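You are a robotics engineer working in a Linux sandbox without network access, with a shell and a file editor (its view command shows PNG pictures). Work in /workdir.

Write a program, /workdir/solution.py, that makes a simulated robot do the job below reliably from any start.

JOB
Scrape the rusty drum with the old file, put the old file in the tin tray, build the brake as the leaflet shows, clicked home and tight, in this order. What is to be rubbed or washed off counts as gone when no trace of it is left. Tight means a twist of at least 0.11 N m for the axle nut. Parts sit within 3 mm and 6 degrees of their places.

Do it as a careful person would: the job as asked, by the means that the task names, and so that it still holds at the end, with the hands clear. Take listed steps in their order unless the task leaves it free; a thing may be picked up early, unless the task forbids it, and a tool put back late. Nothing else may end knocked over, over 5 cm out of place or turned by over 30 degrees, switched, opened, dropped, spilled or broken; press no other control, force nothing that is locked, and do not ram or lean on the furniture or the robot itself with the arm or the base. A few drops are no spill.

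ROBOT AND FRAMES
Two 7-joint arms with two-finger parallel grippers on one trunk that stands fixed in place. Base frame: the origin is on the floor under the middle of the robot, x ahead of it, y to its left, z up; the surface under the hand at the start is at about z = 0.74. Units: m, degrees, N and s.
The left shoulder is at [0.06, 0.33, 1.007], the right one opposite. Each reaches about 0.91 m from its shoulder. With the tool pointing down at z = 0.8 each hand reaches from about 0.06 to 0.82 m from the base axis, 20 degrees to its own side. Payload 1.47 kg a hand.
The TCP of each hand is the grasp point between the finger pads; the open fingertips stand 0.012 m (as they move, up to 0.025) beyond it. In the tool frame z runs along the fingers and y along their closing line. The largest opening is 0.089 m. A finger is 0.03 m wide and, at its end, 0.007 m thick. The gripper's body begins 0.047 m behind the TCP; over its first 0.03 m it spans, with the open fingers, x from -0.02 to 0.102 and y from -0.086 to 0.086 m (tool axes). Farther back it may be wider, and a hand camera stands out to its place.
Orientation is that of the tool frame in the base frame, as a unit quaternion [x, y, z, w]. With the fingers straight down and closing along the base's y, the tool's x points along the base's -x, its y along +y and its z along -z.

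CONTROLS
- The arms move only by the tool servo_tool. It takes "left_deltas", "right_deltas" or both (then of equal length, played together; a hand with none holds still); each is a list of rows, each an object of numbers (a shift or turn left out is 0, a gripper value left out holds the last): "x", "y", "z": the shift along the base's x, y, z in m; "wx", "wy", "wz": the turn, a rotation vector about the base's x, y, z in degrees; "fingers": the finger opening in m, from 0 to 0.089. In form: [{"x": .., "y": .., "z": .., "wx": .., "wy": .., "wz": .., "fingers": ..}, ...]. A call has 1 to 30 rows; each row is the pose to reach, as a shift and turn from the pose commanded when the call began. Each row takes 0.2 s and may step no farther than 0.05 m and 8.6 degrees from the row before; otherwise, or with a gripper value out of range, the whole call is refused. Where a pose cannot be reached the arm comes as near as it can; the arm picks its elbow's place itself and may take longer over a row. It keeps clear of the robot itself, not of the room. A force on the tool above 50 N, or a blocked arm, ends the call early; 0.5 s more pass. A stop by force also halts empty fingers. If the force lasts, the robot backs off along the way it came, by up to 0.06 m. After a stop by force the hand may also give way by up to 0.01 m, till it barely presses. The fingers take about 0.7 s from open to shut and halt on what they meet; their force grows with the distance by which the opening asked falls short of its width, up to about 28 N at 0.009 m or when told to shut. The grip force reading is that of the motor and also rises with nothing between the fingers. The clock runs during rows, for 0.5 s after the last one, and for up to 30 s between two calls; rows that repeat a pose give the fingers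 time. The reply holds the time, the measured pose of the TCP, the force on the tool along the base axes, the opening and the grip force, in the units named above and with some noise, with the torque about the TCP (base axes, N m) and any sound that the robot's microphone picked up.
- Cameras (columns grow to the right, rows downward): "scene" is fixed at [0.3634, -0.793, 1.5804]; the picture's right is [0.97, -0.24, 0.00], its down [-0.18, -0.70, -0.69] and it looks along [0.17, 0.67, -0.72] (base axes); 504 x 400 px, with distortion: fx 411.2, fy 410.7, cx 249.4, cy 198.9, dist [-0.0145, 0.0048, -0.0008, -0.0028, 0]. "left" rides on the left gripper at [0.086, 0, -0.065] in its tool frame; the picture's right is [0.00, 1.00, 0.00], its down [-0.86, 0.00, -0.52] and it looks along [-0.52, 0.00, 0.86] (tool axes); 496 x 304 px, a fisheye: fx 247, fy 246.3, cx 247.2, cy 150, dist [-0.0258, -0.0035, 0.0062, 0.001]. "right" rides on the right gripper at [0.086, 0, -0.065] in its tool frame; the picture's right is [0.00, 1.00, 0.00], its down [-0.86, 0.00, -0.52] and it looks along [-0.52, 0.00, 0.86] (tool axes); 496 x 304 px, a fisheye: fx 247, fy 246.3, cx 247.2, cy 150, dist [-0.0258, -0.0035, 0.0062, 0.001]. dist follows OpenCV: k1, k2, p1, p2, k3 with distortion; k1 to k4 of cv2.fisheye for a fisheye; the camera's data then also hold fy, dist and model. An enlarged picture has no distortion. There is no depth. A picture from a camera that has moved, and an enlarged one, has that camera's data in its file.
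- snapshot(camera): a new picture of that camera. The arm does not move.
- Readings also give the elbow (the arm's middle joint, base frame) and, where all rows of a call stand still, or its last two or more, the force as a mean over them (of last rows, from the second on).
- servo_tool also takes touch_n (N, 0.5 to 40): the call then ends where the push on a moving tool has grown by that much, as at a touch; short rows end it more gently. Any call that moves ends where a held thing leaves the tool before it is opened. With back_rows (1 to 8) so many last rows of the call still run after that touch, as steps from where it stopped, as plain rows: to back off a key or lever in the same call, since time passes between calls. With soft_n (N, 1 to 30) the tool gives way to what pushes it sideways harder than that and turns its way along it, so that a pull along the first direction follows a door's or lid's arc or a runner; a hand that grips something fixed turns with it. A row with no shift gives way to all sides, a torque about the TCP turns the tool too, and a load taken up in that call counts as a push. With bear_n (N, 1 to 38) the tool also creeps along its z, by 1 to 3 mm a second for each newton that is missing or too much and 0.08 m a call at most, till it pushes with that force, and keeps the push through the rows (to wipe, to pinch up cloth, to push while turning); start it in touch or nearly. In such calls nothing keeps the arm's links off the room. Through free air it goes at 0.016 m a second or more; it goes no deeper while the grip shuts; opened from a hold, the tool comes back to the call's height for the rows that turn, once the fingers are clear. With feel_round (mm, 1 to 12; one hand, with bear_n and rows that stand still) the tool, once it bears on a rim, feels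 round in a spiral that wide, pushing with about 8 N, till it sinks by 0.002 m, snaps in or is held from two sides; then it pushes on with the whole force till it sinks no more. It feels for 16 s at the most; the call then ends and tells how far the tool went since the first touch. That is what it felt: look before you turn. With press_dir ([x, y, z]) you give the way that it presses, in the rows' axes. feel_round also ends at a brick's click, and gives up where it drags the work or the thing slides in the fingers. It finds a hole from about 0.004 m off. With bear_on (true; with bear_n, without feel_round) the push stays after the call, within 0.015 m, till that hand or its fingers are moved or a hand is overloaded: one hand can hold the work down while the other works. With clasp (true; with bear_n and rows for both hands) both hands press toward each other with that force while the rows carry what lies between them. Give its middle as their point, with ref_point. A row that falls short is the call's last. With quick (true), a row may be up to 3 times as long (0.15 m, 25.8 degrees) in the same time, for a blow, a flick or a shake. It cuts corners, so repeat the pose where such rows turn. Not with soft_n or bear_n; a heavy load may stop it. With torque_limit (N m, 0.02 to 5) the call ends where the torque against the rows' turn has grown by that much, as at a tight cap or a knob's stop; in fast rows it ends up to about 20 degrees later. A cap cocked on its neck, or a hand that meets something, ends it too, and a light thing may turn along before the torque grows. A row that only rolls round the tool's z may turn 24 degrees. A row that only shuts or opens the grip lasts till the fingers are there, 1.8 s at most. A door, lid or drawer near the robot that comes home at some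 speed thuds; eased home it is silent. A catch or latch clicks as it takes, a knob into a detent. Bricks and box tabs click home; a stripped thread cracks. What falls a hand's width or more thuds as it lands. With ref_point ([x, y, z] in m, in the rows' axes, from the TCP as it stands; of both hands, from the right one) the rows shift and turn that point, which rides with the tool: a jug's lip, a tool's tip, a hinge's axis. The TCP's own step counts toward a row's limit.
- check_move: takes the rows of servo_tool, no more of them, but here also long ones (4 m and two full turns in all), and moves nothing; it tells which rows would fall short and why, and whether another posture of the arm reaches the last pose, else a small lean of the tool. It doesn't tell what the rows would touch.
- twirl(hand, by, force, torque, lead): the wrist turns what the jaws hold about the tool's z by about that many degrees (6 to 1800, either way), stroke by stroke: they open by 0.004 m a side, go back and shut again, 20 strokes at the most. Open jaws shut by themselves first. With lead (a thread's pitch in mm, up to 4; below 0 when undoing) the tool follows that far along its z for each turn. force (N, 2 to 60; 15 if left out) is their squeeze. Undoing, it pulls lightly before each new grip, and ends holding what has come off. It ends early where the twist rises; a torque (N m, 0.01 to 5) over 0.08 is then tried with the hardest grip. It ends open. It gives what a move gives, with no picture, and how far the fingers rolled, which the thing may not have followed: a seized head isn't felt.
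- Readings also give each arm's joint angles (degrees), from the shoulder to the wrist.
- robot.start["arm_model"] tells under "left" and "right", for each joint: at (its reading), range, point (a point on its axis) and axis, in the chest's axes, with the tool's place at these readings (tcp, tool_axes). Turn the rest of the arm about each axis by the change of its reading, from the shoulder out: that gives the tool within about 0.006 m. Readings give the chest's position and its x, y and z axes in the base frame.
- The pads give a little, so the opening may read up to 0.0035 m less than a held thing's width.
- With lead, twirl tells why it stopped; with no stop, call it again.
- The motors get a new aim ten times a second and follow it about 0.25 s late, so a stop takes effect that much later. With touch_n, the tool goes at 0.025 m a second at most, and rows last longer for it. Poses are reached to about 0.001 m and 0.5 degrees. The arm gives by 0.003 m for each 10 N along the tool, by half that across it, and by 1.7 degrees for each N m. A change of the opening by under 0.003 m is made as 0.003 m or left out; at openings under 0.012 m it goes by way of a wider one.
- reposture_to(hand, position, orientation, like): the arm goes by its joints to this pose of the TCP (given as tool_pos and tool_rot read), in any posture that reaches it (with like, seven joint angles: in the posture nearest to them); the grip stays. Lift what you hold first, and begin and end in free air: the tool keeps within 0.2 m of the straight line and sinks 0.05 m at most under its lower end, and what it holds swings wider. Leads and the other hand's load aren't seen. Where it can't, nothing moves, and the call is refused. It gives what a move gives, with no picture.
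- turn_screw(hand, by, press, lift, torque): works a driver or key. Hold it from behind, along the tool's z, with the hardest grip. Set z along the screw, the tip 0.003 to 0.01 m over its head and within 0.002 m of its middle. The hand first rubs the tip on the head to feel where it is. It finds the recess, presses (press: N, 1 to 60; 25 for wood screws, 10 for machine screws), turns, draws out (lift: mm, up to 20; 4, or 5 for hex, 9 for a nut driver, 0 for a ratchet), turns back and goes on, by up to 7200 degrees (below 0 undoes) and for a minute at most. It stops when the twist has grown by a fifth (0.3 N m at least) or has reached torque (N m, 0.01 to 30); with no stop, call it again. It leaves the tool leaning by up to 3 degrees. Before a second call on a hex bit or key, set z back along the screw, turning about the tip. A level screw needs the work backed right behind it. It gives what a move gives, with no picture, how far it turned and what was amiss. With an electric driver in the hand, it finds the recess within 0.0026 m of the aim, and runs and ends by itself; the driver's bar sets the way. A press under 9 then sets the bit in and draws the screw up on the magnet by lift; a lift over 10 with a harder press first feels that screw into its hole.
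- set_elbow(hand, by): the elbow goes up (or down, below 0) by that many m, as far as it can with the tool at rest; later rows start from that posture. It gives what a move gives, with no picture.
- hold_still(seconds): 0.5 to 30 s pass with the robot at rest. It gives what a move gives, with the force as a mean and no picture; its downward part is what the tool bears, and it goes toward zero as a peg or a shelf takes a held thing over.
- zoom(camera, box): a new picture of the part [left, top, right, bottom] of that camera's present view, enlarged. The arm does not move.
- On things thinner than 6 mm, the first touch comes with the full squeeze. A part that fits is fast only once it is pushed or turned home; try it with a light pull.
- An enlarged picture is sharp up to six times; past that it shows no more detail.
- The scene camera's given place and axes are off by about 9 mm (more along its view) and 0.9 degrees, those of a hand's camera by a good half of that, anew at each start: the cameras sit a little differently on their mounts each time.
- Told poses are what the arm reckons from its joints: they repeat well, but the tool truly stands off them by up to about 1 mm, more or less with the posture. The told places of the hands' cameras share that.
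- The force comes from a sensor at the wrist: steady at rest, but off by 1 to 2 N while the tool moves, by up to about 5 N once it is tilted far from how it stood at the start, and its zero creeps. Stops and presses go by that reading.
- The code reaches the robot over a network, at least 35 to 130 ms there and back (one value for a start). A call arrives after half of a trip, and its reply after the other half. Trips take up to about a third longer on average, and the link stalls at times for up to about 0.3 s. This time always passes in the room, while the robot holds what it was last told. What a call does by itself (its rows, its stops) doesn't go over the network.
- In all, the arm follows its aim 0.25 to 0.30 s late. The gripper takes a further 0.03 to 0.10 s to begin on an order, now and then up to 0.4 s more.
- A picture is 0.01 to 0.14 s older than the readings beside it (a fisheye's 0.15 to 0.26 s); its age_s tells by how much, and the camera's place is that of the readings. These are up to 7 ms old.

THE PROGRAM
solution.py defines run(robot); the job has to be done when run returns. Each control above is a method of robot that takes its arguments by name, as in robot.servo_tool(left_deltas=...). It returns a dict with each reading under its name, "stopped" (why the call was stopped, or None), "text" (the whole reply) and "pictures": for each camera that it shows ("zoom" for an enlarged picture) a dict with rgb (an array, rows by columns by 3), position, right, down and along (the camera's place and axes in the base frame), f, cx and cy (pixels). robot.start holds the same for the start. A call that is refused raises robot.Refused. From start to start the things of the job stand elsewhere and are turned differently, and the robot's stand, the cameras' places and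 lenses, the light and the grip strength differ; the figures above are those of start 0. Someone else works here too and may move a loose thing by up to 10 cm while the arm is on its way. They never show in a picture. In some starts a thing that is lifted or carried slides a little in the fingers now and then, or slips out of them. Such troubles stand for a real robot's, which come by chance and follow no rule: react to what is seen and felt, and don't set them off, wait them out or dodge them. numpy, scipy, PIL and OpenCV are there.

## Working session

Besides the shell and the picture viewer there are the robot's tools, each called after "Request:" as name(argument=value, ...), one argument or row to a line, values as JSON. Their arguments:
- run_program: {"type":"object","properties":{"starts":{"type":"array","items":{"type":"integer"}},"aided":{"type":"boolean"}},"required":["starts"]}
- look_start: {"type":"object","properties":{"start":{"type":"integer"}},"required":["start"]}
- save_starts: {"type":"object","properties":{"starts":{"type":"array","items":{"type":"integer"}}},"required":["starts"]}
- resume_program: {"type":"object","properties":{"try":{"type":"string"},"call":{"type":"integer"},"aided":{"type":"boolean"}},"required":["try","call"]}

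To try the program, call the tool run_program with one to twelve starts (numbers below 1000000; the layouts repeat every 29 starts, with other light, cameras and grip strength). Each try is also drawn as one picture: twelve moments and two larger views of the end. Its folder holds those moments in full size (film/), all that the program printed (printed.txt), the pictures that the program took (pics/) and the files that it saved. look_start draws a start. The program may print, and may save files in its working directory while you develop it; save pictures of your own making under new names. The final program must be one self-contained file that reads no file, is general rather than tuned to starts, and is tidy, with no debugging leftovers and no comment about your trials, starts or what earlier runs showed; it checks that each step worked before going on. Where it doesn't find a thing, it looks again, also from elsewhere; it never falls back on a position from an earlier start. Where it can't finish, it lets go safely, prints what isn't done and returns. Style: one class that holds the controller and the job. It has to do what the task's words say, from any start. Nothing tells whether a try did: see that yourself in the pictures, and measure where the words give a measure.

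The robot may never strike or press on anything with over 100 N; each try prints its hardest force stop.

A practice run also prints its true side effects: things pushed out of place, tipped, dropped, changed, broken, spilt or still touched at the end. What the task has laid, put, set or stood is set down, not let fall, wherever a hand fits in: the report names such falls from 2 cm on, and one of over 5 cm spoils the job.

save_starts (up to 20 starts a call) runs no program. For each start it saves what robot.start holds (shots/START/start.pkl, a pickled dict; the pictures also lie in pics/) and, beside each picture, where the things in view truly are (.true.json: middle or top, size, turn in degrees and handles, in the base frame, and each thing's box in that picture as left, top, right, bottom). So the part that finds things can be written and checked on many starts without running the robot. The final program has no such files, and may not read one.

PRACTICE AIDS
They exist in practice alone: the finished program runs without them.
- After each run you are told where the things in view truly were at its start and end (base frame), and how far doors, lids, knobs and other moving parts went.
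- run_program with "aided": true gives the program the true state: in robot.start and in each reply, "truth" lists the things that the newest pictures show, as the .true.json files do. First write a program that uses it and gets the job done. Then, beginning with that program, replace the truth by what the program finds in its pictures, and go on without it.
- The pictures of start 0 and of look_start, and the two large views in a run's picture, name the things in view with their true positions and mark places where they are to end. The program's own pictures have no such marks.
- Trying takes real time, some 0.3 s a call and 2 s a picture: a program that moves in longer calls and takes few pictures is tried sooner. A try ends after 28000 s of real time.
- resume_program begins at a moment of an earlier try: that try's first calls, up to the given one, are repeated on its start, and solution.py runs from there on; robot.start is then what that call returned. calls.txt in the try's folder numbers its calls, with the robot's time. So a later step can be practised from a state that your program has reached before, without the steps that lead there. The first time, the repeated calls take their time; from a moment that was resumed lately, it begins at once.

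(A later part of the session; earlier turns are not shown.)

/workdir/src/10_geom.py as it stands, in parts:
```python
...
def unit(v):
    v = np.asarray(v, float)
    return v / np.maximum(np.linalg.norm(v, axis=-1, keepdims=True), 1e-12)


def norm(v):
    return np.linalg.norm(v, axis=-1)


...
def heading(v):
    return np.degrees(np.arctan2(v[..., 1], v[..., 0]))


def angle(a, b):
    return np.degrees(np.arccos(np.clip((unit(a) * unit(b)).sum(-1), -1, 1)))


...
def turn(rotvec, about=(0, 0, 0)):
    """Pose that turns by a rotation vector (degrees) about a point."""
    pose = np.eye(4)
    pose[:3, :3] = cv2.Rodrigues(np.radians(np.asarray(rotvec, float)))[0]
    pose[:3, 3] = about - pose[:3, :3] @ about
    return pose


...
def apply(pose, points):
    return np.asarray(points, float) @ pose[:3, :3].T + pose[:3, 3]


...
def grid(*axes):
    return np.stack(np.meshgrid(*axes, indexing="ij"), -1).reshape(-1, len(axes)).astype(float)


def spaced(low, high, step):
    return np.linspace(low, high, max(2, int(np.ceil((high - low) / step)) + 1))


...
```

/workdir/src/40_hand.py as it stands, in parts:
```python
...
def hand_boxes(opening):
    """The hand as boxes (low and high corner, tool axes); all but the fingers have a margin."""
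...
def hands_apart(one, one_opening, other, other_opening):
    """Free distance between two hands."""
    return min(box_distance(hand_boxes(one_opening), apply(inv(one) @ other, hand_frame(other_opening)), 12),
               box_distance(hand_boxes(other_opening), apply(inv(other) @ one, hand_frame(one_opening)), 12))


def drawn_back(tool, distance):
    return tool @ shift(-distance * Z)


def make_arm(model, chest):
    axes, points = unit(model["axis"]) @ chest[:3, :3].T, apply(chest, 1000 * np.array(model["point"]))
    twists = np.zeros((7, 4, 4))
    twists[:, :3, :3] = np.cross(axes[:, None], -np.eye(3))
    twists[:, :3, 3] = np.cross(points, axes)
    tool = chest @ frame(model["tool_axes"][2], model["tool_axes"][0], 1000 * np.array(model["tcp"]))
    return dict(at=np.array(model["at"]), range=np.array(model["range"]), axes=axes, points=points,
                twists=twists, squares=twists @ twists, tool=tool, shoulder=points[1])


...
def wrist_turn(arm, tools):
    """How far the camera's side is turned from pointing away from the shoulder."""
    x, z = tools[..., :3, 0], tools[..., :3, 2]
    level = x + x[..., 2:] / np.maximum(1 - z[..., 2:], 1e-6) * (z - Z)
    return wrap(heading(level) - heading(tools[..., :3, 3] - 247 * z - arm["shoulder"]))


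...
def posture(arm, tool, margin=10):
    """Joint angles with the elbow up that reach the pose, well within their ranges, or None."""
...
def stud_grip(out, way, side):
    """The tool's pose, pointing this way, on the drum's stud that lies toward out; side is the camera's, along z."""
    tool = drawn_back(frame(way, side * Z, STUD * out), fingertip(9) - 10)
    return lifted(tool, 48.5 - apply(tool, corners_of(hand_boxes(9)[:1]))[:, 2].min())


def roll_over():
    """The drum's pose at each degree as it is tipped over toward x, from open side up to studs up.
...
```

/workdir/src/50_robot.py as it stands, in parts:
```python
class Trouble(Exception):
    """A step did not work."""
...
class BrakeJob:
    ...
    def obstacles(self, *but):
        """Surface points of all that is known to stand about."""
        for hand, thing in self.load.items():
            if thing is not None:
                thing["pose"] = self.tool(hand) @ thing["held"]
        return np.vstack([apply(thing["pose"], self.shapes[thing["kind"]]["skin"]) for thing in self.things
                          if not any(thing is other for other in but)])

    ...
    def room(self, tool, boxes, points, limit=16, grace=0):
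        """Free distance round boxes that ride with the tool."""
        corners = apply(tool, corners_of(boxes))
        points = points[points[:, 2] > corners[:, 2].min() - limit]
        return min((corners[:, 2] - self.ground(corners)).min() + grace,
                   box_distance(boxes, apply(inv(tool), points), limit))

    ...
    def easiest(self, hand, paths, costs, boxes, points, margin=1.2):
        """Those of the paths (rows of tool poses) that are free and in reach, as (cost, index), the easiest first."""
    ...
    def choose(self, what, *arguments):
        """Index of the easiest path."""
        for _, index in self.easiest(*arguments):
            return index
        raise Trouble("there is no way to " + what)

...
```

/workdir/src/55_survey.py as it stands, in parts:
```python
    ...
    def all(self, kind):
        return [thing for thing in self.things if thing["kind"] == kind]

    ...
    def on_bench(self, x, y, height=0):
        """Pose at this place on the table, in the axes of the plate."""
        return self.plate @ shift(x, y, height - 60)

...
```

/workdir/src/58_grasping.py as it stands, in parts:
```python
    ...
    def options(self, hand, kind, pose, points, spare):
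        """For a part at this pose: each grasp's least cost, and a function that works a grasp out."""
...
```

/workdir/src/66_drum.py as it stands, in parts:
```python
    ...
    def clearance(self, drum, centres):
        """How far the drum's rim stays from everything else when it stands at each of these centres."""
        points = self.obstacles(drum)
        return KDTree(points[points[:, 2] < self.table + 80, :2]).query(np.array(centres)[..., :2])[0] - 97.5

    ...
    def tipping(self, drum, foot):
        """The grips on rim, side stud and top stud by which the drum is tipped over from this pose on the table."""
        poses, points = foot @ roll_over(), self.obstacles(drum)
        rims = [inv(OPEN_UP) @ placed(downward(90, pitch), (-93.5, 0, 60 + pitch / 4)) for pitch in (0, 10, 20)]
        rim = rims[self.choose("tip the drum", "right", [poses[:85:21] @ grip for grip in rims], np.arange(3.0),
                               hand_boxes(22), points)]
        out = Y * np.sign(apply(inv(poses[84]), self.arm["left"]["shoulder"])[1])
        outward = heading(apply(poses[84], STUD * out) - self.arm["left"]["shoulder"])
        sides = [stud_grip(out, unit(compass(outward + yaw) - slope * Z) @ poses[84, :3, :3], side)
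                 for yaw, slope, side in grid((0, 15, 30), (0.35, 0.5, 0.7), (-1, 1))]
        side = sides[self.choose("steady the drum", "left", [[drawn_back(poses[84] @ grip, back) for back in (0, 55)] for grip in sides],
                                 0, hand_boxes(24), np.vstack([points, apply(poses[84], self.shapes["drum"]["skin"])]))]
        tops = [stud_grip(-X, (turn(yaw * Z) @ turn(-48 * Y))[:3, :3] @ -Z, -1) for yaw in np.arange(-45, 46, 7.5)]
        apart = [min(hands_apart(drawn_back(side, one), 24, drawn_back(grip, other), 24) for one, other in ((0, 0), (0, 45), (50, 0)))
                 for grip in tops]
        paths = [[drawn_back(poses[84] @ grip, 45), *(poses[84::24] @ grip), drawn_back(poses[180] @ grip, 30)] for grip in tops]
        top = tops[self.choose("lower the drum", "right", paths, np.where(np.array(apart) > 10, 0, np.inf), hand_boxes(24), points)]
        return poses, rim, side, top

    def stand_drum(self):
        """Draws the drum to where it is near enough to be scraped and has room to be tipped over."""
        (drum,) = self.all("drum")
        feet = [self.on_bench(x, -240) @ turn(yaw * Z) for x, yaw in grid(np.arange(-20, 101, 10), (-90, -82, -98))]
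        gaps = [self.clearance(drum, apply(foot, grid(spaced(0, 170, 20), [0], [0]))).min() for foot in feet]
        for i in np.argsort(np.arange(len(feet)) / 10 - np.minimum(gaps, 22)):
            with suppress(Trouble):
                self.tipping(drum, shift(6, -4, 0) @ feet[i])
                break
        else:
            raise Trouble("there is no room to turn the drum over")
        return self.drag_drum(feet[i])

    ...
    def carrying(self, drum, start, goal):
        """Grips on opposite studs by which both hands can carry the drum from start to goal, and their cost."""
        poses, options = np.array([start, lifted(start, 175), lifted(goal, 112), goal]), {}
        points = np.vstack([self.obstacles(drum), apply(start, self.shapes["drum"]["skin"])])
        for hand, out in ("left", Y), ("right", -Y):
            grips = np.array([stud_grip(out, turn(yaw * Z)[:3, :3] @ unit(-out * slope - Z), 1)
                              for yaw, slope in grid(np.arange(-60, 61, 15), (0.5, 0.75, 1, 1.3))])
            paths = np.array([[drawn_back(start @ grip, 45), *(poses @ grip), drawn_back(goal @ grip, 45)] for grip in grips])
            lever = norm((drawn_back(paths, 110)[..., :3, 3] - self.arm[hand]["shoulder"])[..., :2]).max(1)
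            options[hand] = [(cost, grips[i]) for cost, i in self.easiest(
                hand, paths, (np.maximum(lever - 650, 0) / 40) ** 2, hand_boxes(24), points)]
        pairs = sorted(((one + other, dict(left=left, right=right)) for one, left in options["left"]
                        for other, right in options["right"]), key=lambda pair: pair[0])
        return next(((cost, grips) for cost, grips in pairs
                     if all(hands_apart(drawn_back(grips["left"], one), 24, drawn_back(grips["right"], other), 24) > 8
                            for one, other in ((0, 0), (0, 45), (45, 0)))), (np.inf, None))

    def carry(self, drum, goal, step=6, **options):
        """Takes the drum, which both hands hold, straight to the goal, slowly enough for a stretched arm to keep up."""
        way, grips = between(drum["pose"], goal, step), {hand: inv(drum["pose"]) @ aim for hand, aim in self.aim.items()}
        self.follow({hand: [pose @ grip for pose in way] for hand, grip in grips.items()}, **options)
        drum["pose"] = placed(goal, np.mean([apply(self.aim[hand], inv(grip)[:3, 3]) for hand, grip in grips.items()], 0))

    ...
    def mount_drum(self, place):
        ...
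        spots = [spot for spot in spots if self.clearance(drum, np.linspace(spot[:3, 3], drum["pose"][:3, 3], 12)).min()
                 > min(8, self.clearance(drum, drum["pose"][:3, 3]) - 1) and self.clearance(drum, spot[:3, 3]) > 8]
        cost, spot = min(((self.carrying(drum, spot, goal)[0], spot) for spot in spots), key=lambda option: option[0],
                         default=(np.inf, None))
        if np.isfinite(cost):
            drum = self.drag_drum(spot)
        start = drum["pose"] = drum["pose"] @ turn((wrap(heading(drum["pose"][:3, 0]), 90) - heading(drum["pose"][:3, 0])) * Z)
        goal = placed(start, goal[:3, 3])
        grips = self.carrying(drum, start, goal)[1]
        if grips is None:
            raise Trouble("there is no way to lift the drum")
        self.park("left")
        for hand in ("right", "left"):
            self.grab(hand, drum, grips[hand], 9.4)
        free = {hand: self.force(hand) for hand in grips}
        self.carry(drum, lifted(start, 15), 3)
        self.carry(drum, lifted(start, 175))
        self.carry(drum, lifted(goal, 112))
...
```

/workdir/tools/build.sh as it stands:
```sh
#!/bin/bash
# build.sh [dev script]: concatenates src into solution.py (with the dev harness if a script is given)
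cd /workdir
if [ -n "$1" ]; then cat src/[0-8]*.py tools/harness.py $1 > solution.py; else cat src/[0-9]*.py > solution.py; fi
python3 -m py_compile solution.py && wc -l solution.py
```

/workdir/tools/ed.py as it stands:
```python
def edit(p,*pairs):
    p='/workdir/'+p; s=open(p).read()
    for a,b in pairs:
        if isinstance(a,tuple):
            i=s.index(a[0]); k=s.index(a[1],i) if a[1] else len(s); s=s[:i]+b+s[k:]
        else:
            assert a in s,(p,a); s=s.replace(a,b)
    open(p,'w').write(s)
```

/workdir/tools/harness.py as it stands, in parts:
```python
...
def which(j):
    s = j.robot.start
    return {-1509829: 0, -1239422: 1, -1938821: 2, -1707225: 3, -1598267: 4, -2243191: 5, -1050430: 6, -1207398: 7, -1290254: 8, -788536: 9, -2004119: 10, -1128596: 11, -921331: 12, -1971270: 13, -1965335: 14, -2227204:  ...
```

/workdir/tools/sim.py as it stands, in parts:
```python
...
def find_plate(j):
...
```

```bash
cd /workdir; cat > /tmp/s.py <<'E'
def main(j):
    j.find_plate(); drum=j.all('drum')[0]; foot=j.on_bench(20,-240)@turn(-90*Z); poses=foot@roll_over(); pts=j.obstacles(drum); arm=j.arm['right']
    for sl in (48,35,60):
      for yaw in (-45,-22,0,22,45):
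        g=stud_grip(-X,(turn(yaw*Z)@turn(-sl*Y))[:3,:3]@-Z,-1)
        P=np.array([drawn_back(poses[84]@g,45),*(poses[84::24]@g),drawn_back(poses[180]@g,30)])
        z=P[:,:3,2]; w=P[:,:3,3]-247*z-arm['shoulder']; st=norm(w-76*unit(w-z*(w*z).sum(-1,keepdims=True)))
        _print(sl,yaw,'z',z[1]*100,z[-1]*100,'stretch',st.round().astype(int),'wt',wrist_turn(arm,P).round().astype(int)[[1,3,5]],[posture(arm,p) is not None for p in P].count(False),round(min(j.room(p,hand_boxes(24),pts) for p in P)))
E
tools/build.sh /tmp/s.py; python3 tools/sim.py 16
```

```text
2224 solution.py
48 -45 z [ 52.5 -72.  -45.3] [ 52.5  52.5 -66.9] stretch [387 396 375 391 438 504 502] wt [-128 -107  -94] 3 16
48 -22 z [ 27.8 -73.7 -61.5] [ 27.8  68.9 -66.9] stretch [462 458 440 461 513 583 590] wt [-117  -90  -72] 0 16
48 0 z [  0.  -74.3 -66.9] [  0.   74.3 -66.9] stretch [548 532 516 537 587 655 669] wt [-108  -76  -53] 2 16
48 22 z [-27.8 -73.7 -61.5] [-27.8  68.9 -66.9] stretch [634 608 592 608 653 714 733] wt [-98 -63 -35] 3 16
48 45 z [-52.5 -72.  -45.3] [-52.5  52.5 -66.9] stretch [713 679 660 669 703 754 777] wt [-88 -50 -17] 7 16
35 -45 z [ 40.6 -85.7 -31.8] [ 40.6  40.6 -81.9] stretch [438 438 406 410 448 508 507] wt [-137 -118  -98] 3 16
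35 -22 z [ 21.5 -87.  -44.3] [ 21.5  53.2 -81.9] stretch [493 485 456 464 506 569 575] wt [-123  -98  -75] 0 16
35 0 z [  0.  -87.5 -48.5] [  0.   57.4 -81.9] stretch [558 541 514 523 564 625 637] wt [-111  -81  -55] 0 16
35 22 z [-21.5 -87.  -44.3] [-21.5  53.2 -81.9] stretch [625 600 573 579 615 671 687] wt [-98 -66 -37] 2 16
35 45 z [-40.6 -85.7 -31.8] [-40.6  40.6 -81.9] stretch [686 655 626 626 654 703 722] wt [-85 -50 -18] 5 16
60 -45 z [ 61.2 -56.1 -55.7] [ 61.2  61.2 -50. ] stretch [348 366 356 382 437 507 505] wt [-118  -97  -91] 3 4
60 -22 z [ 32.4 -58.1 -74.6] [ 32.4  80.3 -50. ] stretch [438 438 432 464 524 598 607] wt [-111  -82  -69] 0 4
60 0 z [  0.  -58.8 -80.9] [  0.   86.6 -50. ] stretch [540 525 520 552 610 680 697] wt [-104  -71  -51] 2 4
60 22 z [-32.4 -58.1 -74.6] [-32.4  80.3 -50. ] stretch [640 613 608 634 685 749 771] wt [-97 -61 -33] 3 4
60 45 z [-61.2 -56.1 -55.7] [-61.2  61.2 -50. ] stretch [731 696 686 704 743 796 821] wt [-90 -51 -16] 7 4
cpu 0
```

```bash
cd /workdir; cat > /tmp/a.py <<'E'
exec(open('/workdir/tools/ed.py').read())
edit('src/66_drum.py',
(("        side = sides[self.choose(","    def stand_drum"),'''        paths = [[drawn_back(poses[84] @ grip, back) for back in (0, 55)] for grip in sides]
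        near = np.vstack([points, apply(poses[84], self.shapes["drum"]["skin"])])
        sides = [(cost, sides[i]) for cost, i in self.easiest("left", paths, 0, hand_boxes(24), near)]
        tops = [stud_grip(-X, (turn(-yaw * Z) @ turn(-slope * Y))[:3, :3] @ -Z, -1)
                for yaw, slope in grid(np.arange(-24, 25, 6), (48, 42, 36))]
        paths = [[drawn_back(poses[84] @ grip, 45), *(poses[84::24] @ grip), drawn_back(poses[180] @ grip, 20)] for grip in tops]
        tops = [(cost, tops[i]) for cost, i in self.easiest("right", paths, 0, hand_boxes(24), points, 10)]
        _, side, top = easiest_pair(sides, tops, 55)
        if side is None:
            raise Trouble("there is no way to lower the drum")
        return poses, rim, side, top

'''),
(("        pairs = sorted(((one + other, dict(left","    def carry(self"),'''        cost, *grips = easiest_pair(options["left"], options["right"], 45)
        return cost, dict(zip(options, grips))

'''),
("""        grips = self.carrying(drum, start, goal)[1]
        if grips is None:""","""        cost, grips = self.carrying(drum, start, goal)
        if not np.isfinite(cost):"""))
edit('src/40_hand.py',("def make_arm(",'''def easiest_pair(ones, others, back):
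    """Of two lists of (cost, grip) on studs, the cheapest grips with which either hand can come and go."""
    pairs = sorted(((a + b, one, other) for a, one in ones for b, other in others), key=lambda pair: pair[0])
    return next(((cost, one, other) for cost, one, other in pairs
                 if all(hands_apart(drawn_back(one, a), 24, drawn_back(other, b), 24) > 5
                        for a, b in ((0, 0), (0, back), (back, 0)))), (np.inf, None, None))


def make_arm('''))
E
python3 /tmp/a.py; cat > /tmp/s.py <<'E'
def main(j):
    j.find_plate(); drum=j.all('drum')[0]; out=[]
    feet = [(x,yaw,j.on_bench(x, -240) @ turn(yaw * Z)) for x, yaw in grid(np.arange(-20, 101, 20), (-90,-82))]
    for x,yaw,foot in feet:
        gap=j.clearance(drum, apply(foot, grid(spaced(0, 170, 20), [0], [0]))).min()
        try: _,_,s,t=j.tipping(drum,foot); r='ok%d/%d/%d'%(heading(t[:3,2]),angle(t[:3,2],-Z),hands_apart(s,24,t,24))
        except Trouble as e: r=str(e)[19:22]
        out.append('%d:%d%s'%(x,gap,r))
    _print(which(j),j.plate[:2,3],*out)
E
tools/build.sh /tmp/s.py; for n in 1 5 9 11 16 19 6; do python3 tools/sim.py $n | tr '\n' ' '; echo; done
```

```text
2233 solution.py
1 [612.4  39.7] -20:-44ok0/48/5 -20:-44ok18/42/5 0:-25ok6/48/5 0:-25ok6/48/5 20:-6ok0/48/5 20:-6ok6/42/5 40:12ok-6/48/5 40:12ok6/36/6 60:30ok-6/48/5 60:30low 80:49low 80:49low 100:60low 100:60low cpu 4 
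5 [ 613.5 -110.2] -20:25ok12/36/6 -20:25low 0:40ok6/36/6 0:40low 20:41low 20:41low 40:43low 40:43low 60:47low 60:47low 80:53low 80:53low 100:60low 100:60low cpu 3 
9 [664.2  90.9] -20:22ok-6/48/6 -20:41ok0/48/7 0:40low 0:40ok0/48/8 20:41low 20:41low 40:43low 40:43low 60:47low 60:47low 80:53low 80:53low 100:42low 100:42low cpu 3 
11 [613.  40.] -20:-24ok0/48/5 -20:-18ok18/42/5 0:-4ok6/48/5 0:1ok12/42/6 20:15ok0/48/5 20:21ok6/42/5 40:35ok-6/48/5 40:41ok6/36/6 60:47ok-6/48/5 60:47low 80:53low 80:53low 100:60low 100:60low cpu 5 
16 [ 613. -110.] -20:9ok12/36/6 -20:24low 0:29ok6/36/6 0:40low 20:41low 20:41low 40:43low 40:43low 60:47low 60:47low 80:53low 80:53low 100:60low 100:60low cpu 3 
19 [ 563. -110.] -20:-37ok18/42/5 -20:-37ok17/36/6 0:-18ok18/42/5 0:-18low 20:1ok17/36/5 20:1low 40:20ok12/36/6 40:20low 60:40ok6/36/6 60:40low 80:53low 80:53low 100:60low 100:60low cpu 4 
6 [513.2  40.1] -20:12ok18/48/7 -20:24ok18/48/6 0:32ok12/48/5 0:40ok18/48/6 20:41ok12/48/5 20:41ok18/48/6 40:43ok12/48/6 40:43ok18/48/6 60:47ok12/48/7 60:47ok18/42/5 80:53ok0/48/5 80:53ok18/42/5 100:60ok6/48/5 100:60ok12/42/6 cpu 5 
```

```bash
cd /workdir && ls && wc -l src/*.py && cat a6.py && cat src/66_drum.py
```

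```text
__pycache__
a1.py
a2.py
a3.py
a4.py
a5.py
a6.py
b1.py
big.pkl
c1.py
c2.py
cal.pkl
cal0.pkl
d1.py
e1.py
e10.py
e11.py
e12.py
e13.py
e2.py
e3.py
e4.py
e5.py
e6.py
e7.py
e8.py
e9.py
f1.py
f2.py
g1.py
m1.py
m10.py
m11.py
m12.py
m13.py
m14.py
m15.py
m16.py
m17.py
m18.py
m19.py
m2.py
m20.py
m21.py
m22.py
m23.py
m24.py
m25.py
m26.py
m27.py
m28.py
m29.py
m3.py
m30.py
m31.py
m4.py
m5.py
m6.py
m7.py
m8.py
m9.py
pics
plates.pkl
poses0.pkl
runs
shots
solution.py
src
start0
tools
view
w0.py
    15 src/00_head.py
    96 src/10_geom.py
   183 src/20_shapes.py
   316 src/30_vision.py
   283 src/40_hand.py
   315 src/50_robot.py
   145 src/55_survey.py
    48 src/58_grasping.py
   272 src/60_handling.py
   119 src/62_scrape.py
   202 src/66_drum.py
   110 src/70_brake.py
  2104 total
def main(j):
    n=which(j); mode='C' if n in (1,2,12,13) else 'A' if n in (5,10,14,15) else 'E'
    print('MODE',mode)
    j.find_plate(); j.survey(); checkpoint(j,'s')
    if mode=='C':
        old=BrakeJob.scrape_sector
        BrakeJob.scrape_sector=lambda j,d,az,c:old(j,d,az,dict(zip(SECTORS,np.roll([40,32,26,20,16,12],n)))[az])
        j.attempt(j.scrape_drum); checkpoint(j,'t')
        j.attempt(j.stow_file); checkpoint(j,'d')
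    j.attempt(j.turn_drum)
    if n in (5,14):
        oc=BrakeJob.carry
        def carry(j,d,goal,step=6,**k):
            oc(j,d,goal,step,**k)
            if step==3:
                for s in (6,10,14,18):
                    print('stress',s); oc(j,d,lifted(goal,3*s),s); oc(j,d,goal,6)
                j.check_carried(d)
        BrakeJob.carry=carry
    for k in dict(C=range(9,12),A=range(9,15),E=range(15))[mode]:
        kind,place,height=STEPS[k]; checkpoint(j,str(k))
        j.attempt(j.mount_drum,place) if kind=='drum' else j.attempt(j.mount_part,kind,place,height)
        if kind=='drum':
            d=j.all('drum')[0]; vs=j.views(j.plate[:3,3]+40*Z,115,2,30,'right'); p,sh=fit(j.shapes['drum'],d['pose'],vs); print('drum at',(p-j.plate)[:3,3],twist(d['pose'],p),sh.mean())
            if n%2: j.poke(d,apply(d['pose'],(-28,-28,45.5)))
    checkpoint(j,'e')
    j.views(j.plate[:3,3]+40*Z,115,2)

    # ------------------------------------------------------------ moving the drum
    # It is too heavy for one hand, so it is dragged and tipped over on the table, and only carried with both.

    def clearance(self, drum, centres):
        """How far the drum's rim stays from everything else when it stands at each of these centres."""
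        points = self.obstacles(drum)
        return KDTree(points[points[:, 2] < self.table + 80, :2]).query(np.array(centres)[..., :2])[0] - 97.5

    def grab(self, hand, drum, grip, width, back=45):
        """Takes hold of the drum with this grip, on a part of it that is this thick."""
        self.fingers(hand, opened(width, 14))
        self.travel(hand, drawn_back(drum["pose"] @ grip, back))
        pose, borne = self.glance(hand, drum, (1.5, 1.5, 0.5, 0.5, 0.5, 1))
        tool = (pose if borne is not None and borne > 0.5 else drum["pose"]) @ grip
        self.align(hand, drawn_back(tool, back - 10))
        self.reach(hand, tool)
        self.fingers(hand, 0)
        if abs(self.width(hand) - width) > 3.5:
            self.release(hand, width)
            raise Surprise("the drum is not held")

    def release(self, hand, width, back=55):
        self.fingers(hand, opened(width, 14))
        self.follow({hand: between(self.aim[hand], drawn_back(self.aim[hand], back), 15)})

    def drag_drum(self, goal):
        """Draws the drum by its hub to the goal, a pose on the table, and turns a stud toward the goal's x."""
        hand = "right"
        for _ in range(5):
            drum = self.examine_big("drum", 115, 0)
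            pose, level = drum["pose"], 35.5 if drum["pose"][2, 2] < 0 else 47.5
            way, spin = (goal - pose)[:3, 3] * [1, 1, 0], wrap(heading(goal[:3, 0]) - heading(pose[:3, 0]), 90)
            if norm(way) < 5 and abs(spin) < 3:
                return drum
            bends = [np.zeros(3)] if norm(way) > 2 * abs(spin) else list(max(25, abs(spin)) * compass(np.arange(0, 360, 30)))
            bend = max(bends, key=lambda bend: self.clearance(drum, pose[:3, 3] + way / 2 + bend))
            count = int(max(norm(way) + 2 * norm(bend), 3 * abs(spin)) / 6) + 4
            moves = np.array([shift((way + 3 * unit(way)) * k + bend * np.sin(np.pi * k)) @ turn(spin * k * Z, pose[:3, 3])
                              for k in np.linspace(0, 1, count)])
            angles = grid(heading(pose[:3, 0]) + np.arange(0, 360, 15), (0, 10, 20))
            tools = [placed(downward(yaw, pitch), np.r_[pose[:2, 3], 0]) @ shift(0, 0, 12 - fingertip(52)) for yaw, pitch in angles]
            tools = [lifted(tool, self.table + level - apply(tool, corners_of(hand_boxes(52)[:1]))[:, 2].min()) for tool in tools]
            fair = [self.room(tool, hand_boxes(66), self.obstacles(), 2) > 1 for tool in tools]
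            paths = [[drawn_back(tool, 45), *(moves[[0, count // 2, -1]] @ tool)] for tool in tools]
            tool = tools[self.choose("drag the drum", hand, paths, np.where(fair, angles[:, 1] / 5, np.inf), hand_boxes(66),
                                     self.obstacles(drum))]
            self.grab(hand, drum, inv(pose) @ tool, 52)
            tool, free = self.aim[hand], self.force(hand)
            self.follow({hand: [lifted(tool, 2.5), *(lifted(move @ tool, 5) for move in moves), *[moves[-1] @ tool] * 2]})
            self.unload(hand, free)
            self.release(hand, 52)
            drum["pose"] = moves[-1] @ pose
        raise Trouble("the drum could not be put in place")

    def tipping(self, drum, foot):
        """The grips on rim, side stud and top stud by which the drum is tipped over from this pose on the table."""
        poses, points = foot @ roll_over(), self.obstacles(drum)
        rims = [inv(OPEN_UP) @ placed(downward(90, pitch), (-93.5, 0, 60 + pitch / 4)) for pitch in (0, 10, 20)]
        rim = rims[self.choose("tip the drum", "right", [poses[:85:21] @ grip for grip in rims], np.arange(3.0),
                               hand_boxes(22), points)]
        out = Y * np.sign(apply(inv(poses[84]), self.arm["left"]["shoulder"])[1])
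        outward = heading(apply(poses[84], STUD * out) - self.arm["left"]["shoulder"])
        sides = [stud_grip(out, unit(compass(outward + yaw) - slope * Z) @ poses[84, :3, :3], side)
                 for yaw, slope, side in grid((0, 15, 30), (0.35, 0.5, 0.7), (-1, 1))]
        paths = [[drawn_back(poses[84] @ grip, back) for back in (0, 55)] for grip in sides]
        near = np.vstack([points, apply(poses[84], self.shapes["drum"]["skin"])])
        sides = [(cost, sides[i]) for cost, i in self.easiest("left", paths, 0, hand_boxes(24), near)]
        tops = [stud_grip(-X, (turn(-yaw * Z) @ turn(-slope * Y))[:3, :3] @ -Z, -1)
                for yaw, slope in grid(np.arange(-24, 25, 6), (48, 42, 36))]
        paths = [[drawn_back(poses[84] @ grip, 45), *(poses[84::24] @ grip), drawn_back(poses[180] @ grip, 20)] for grip in tops]
        tops = [(cost, tops[i]) for cost, i in self.easiest("right", paths, 0, hand_boxes(24), points, 10)]
        _, side, top = easiest_pair(sides, tops, 55)
        if side is None:
            raise Trouble("there is no way to lower the drum")
        return poses, rim, side, top

    def stand_drum(self):
        """Draws the drum to where it is near enough to be scraped and has room to be tipped over."""
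        (drum,) = self.all("drum")
        feet = [self.on_bench(x, -240) @ turn(yaw * Z) for x, yaw in grid(np.arange(-20, 101, 10), (-90, -82, -98))]
        gaps = [self.clearance(drum, apply(foot, grid(spaced(0, 170, 20), [0], [0]))).min() for foot in feet]
        for i in np.argsort(np.arange(len(feet)) / 10 - np.minimum(gaps, 22)):
            with suppress(Trouble):
                self.tipping(drum, shift(6, -4, 0) @ feet[i])
                break
        else:
            raise Trouble("there is no room to turn the drum over")
        return self.drag_drum(feet[i])

    def turn_drum(self):
        """Turns the drum studs up: the right hand tips it on edge, the left one steadies it, the right one lowers it."""
        if self.all("drum")[0]["pose"][2, 2] > 0:
            return
        drum = self.stand_drum()
        spin = wrap(heading(drum["pose"][:3, 0]) + 90, 90) - 90
        poses, rim, side, top = self.tipping(drum, shift(drum["pose"][:2, 3], self.table) @ turn(spin * Z))
        drum["pose"] = poses[0]
        self.grab("right", drum, rim, 7.3)
        poses = self.aim["right"] @ inv(poses[0] @ rim) @ poses
        path = [lifted(poses[tilt] @ rim, -np.interp(tilt, (20, 50), (0.5, 2.5))) for tilt in (*range(2, 40, 2), *range(42, 85, 3))]
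        self.follow({"right": path})
        drum["pose"] = poses[84]
        try:
            self.grab("left", drum, side, 9.4, 55)
        except Trouble:
            self.follow({"right": path[::-1]})
            self.release("right", 7.3)
            drum["pose"] = poses[0]
            raise
        self.release("right", 7.3)
        self.grab("right", drum, top, 9.4)
        self.release("left", 9.4, 90)
        off = shift((self.aim["right"] - poses[84] @ top)[:2, 3], 0)
        self.follow({"right": [off @ pose @ top for pose in poses[87::3]] + [lifted(off @ poses[180] @ top, -2)] * 2})
        self.release("right", 9.4)
        drum["pose"] = off @ poses[180]
        self.park("left")
        self.examine_big("drum", 115, 0)

    def carrying(self, drum, start, goal):
        """Grips on opposite studs by which both hands can carry the drum from start to goal, and their cost."""
        poses, options = np.array([start, lifted(start, 175), lifted(goal, 112), goal]), {}
        points = np.vstack([self.obstacles(drum), apply(start, self.shapes["drum"]["skin"])])
        for hand, out in ("left", Y), ("right", -Y):
            grips = np.array([stud_grip(out, turn(yaw * Z)[:3, :3] @ unit(-out * slope - Z), 1)
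                              for yaw, slope in grid(np.arange(-60, 61, 15), (0.5, 0.75, 1, 1.3))])
            paths = np.array([[drawn_back(start @ grip, 45), *(poses @ grip), drawn_back(goal @ grip, 45)] for grip in grips])
            lever = norm((drawn_back(paths, 110)[..., :3, 3] - self.arm[hand]["shoulder"])[..., :2]).max(1)
            options[hand] = [(cost, grips[i]) for cost, i in self.easiest(
                hand, paths, (np.maximum(lever - 650, 0) / 40) ** 2, hand_boxes(24), points)]
        cost, *grips = easiest_pair(options["left"], options["right"], 45)
        return cost, dict(zip(options, grips))

    def carry(self, drum, goal, step=6, **options):
        """Takes the drum, which both hands hold, straight to the goal, slowly enough for a stretched arm to keep up."""
        way, grips = between(drum["pose"], goal, step), {hand: inv(drum["pose"]) @ aim for hand, aim in self.aim.items()}
        self.follow({hand: [pose @ grip for pose in way] for hand, grip in grips.items()}, **options)
        drum["pose"] = placed(goal, np.mean([apply(self.aim[hand], inv(grip)[:3, 3]) for hand, grip in grips.items()], 0))

    def check_carried(self, drum):
        """Looks with both cameras how the drum truly hangs."""
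        seen = [self.glance(hand, drum, (3, 3, 4, 2, 2, 2), span=8) for hand in self.arm]
        steps = [np.r_[(pose - drum["pose"])[:3, 3], twist(drum["pose"], pose)] for pose, borne in seen if (borne or 0) > 0.45]
        if steps:
            step = np.mean(steps, 0)
            drum["pose"] = shift(step[:3]) @ turn(step[3:], drum["pose"][:3, 3]) @ drum["pose"]

    def lower_drum(self, drum, goal):
        """Lowers the carried drum over the spindle, and feels about wherever it comes to rest early."""
        for height in (98, 98, 50):
            self.carry(drum, lifted(goal, height))
            self.check_carried(drum)
        self.carry(drum, lifted(goal, 40))
        offsets, lowest = [], np.inf
        while True:
            self.carry(drum, placed(goal, np.r_[drum["pose"][:2, 3], goal[2, 3] - 4]), 4, touch_n=8)
            short = (drum["pose"] - goal)[2, 3]
            if short < lowest - 2:
                centre, lowest = drum["pose"][:3, 3].copy(), short
                offsets = [radius * compass(way) for radius, way in grid((1.2, 2.4), (0, 180, 90, 270, 45, 225, 135, 315))]
            if short < 3.5 or not offsets:
                return short < 3.5
            self.carry(drum, placed(goal, centre + offsets.pop(0) + 3 * Z))

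    def mount_drum(self, place):
        """Brings the drum next to the plate, lifts it by two studs and sets it on."""
        self.turn_drum()
        (drum,), goal = self.all("drum"), self.plate @ place
        spots = [self.on_bench(*radius * compass(way)[:2]) for radius, way in grid((212, 225), np.arange(-130, -69, 10))]
        spots = [spot for spot in spots if self.clearance(drum, np.linspace(spot[:3, 3], drum["pose"][:3, 3], 12)).min()
                 > min(8, self.clearance(drum, drum["pose"][:3, 3]) - 1) and self.clearance(drum, spot[:3, 3]) > 8]
        cost, spot = min(((self.carrying(drum, spot, goal)[0], spot) for spot in spots), key=lambda option: option[0],
                         default=(np.inf, None))
        if np.isfinite(cost):
            drum = self.drag_drum(spot)
        start = drum["pose"] = drum["pose"] @ turn((wrap(heading(drum["pose"][:3, 0]), 90) - heading(drum["pose"][:3, 0])) * Z)
        goal = placed(start, goal[:3, 3])
        cost, grips = self.carrying(drum, start, goal)
        if not np.isfinite(cost):
            raise Trouble("there is no way to lift the drum")
        self.park("left")
        for hand in ("right", "left"):
            self.grab(hand, drum, grips[hand], 9.4)
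        free = {hand: self.force(hand) for hand in grips}
        self.carry(drum, lifted(start, 15), 3)
        self.carry(drum, lifted(start, 175))
        self.carry(drum, lifted(goal, 112))
        seated = self.lower_drum(drum, goal)
        if not seated:
            for pose in lifted(goal, 112), lifted(start, 175), lifted(start, 20):
                self.carry(drum, pose)
            self.carry(drum, lifted(start, -10), 4, touch_n=8)
        self.carry(drum, lifted(drum["pose"], -3), 1)
        for hand in grips:
            self.unload(hand, free[hand])
        for hand in grips:
            self.release(hand, 9.4)
        drum["pose"] = goal if seated else start
        if not seated:
            raise Surprise("the drum does not go on")
        drum["fixed"] = True
```

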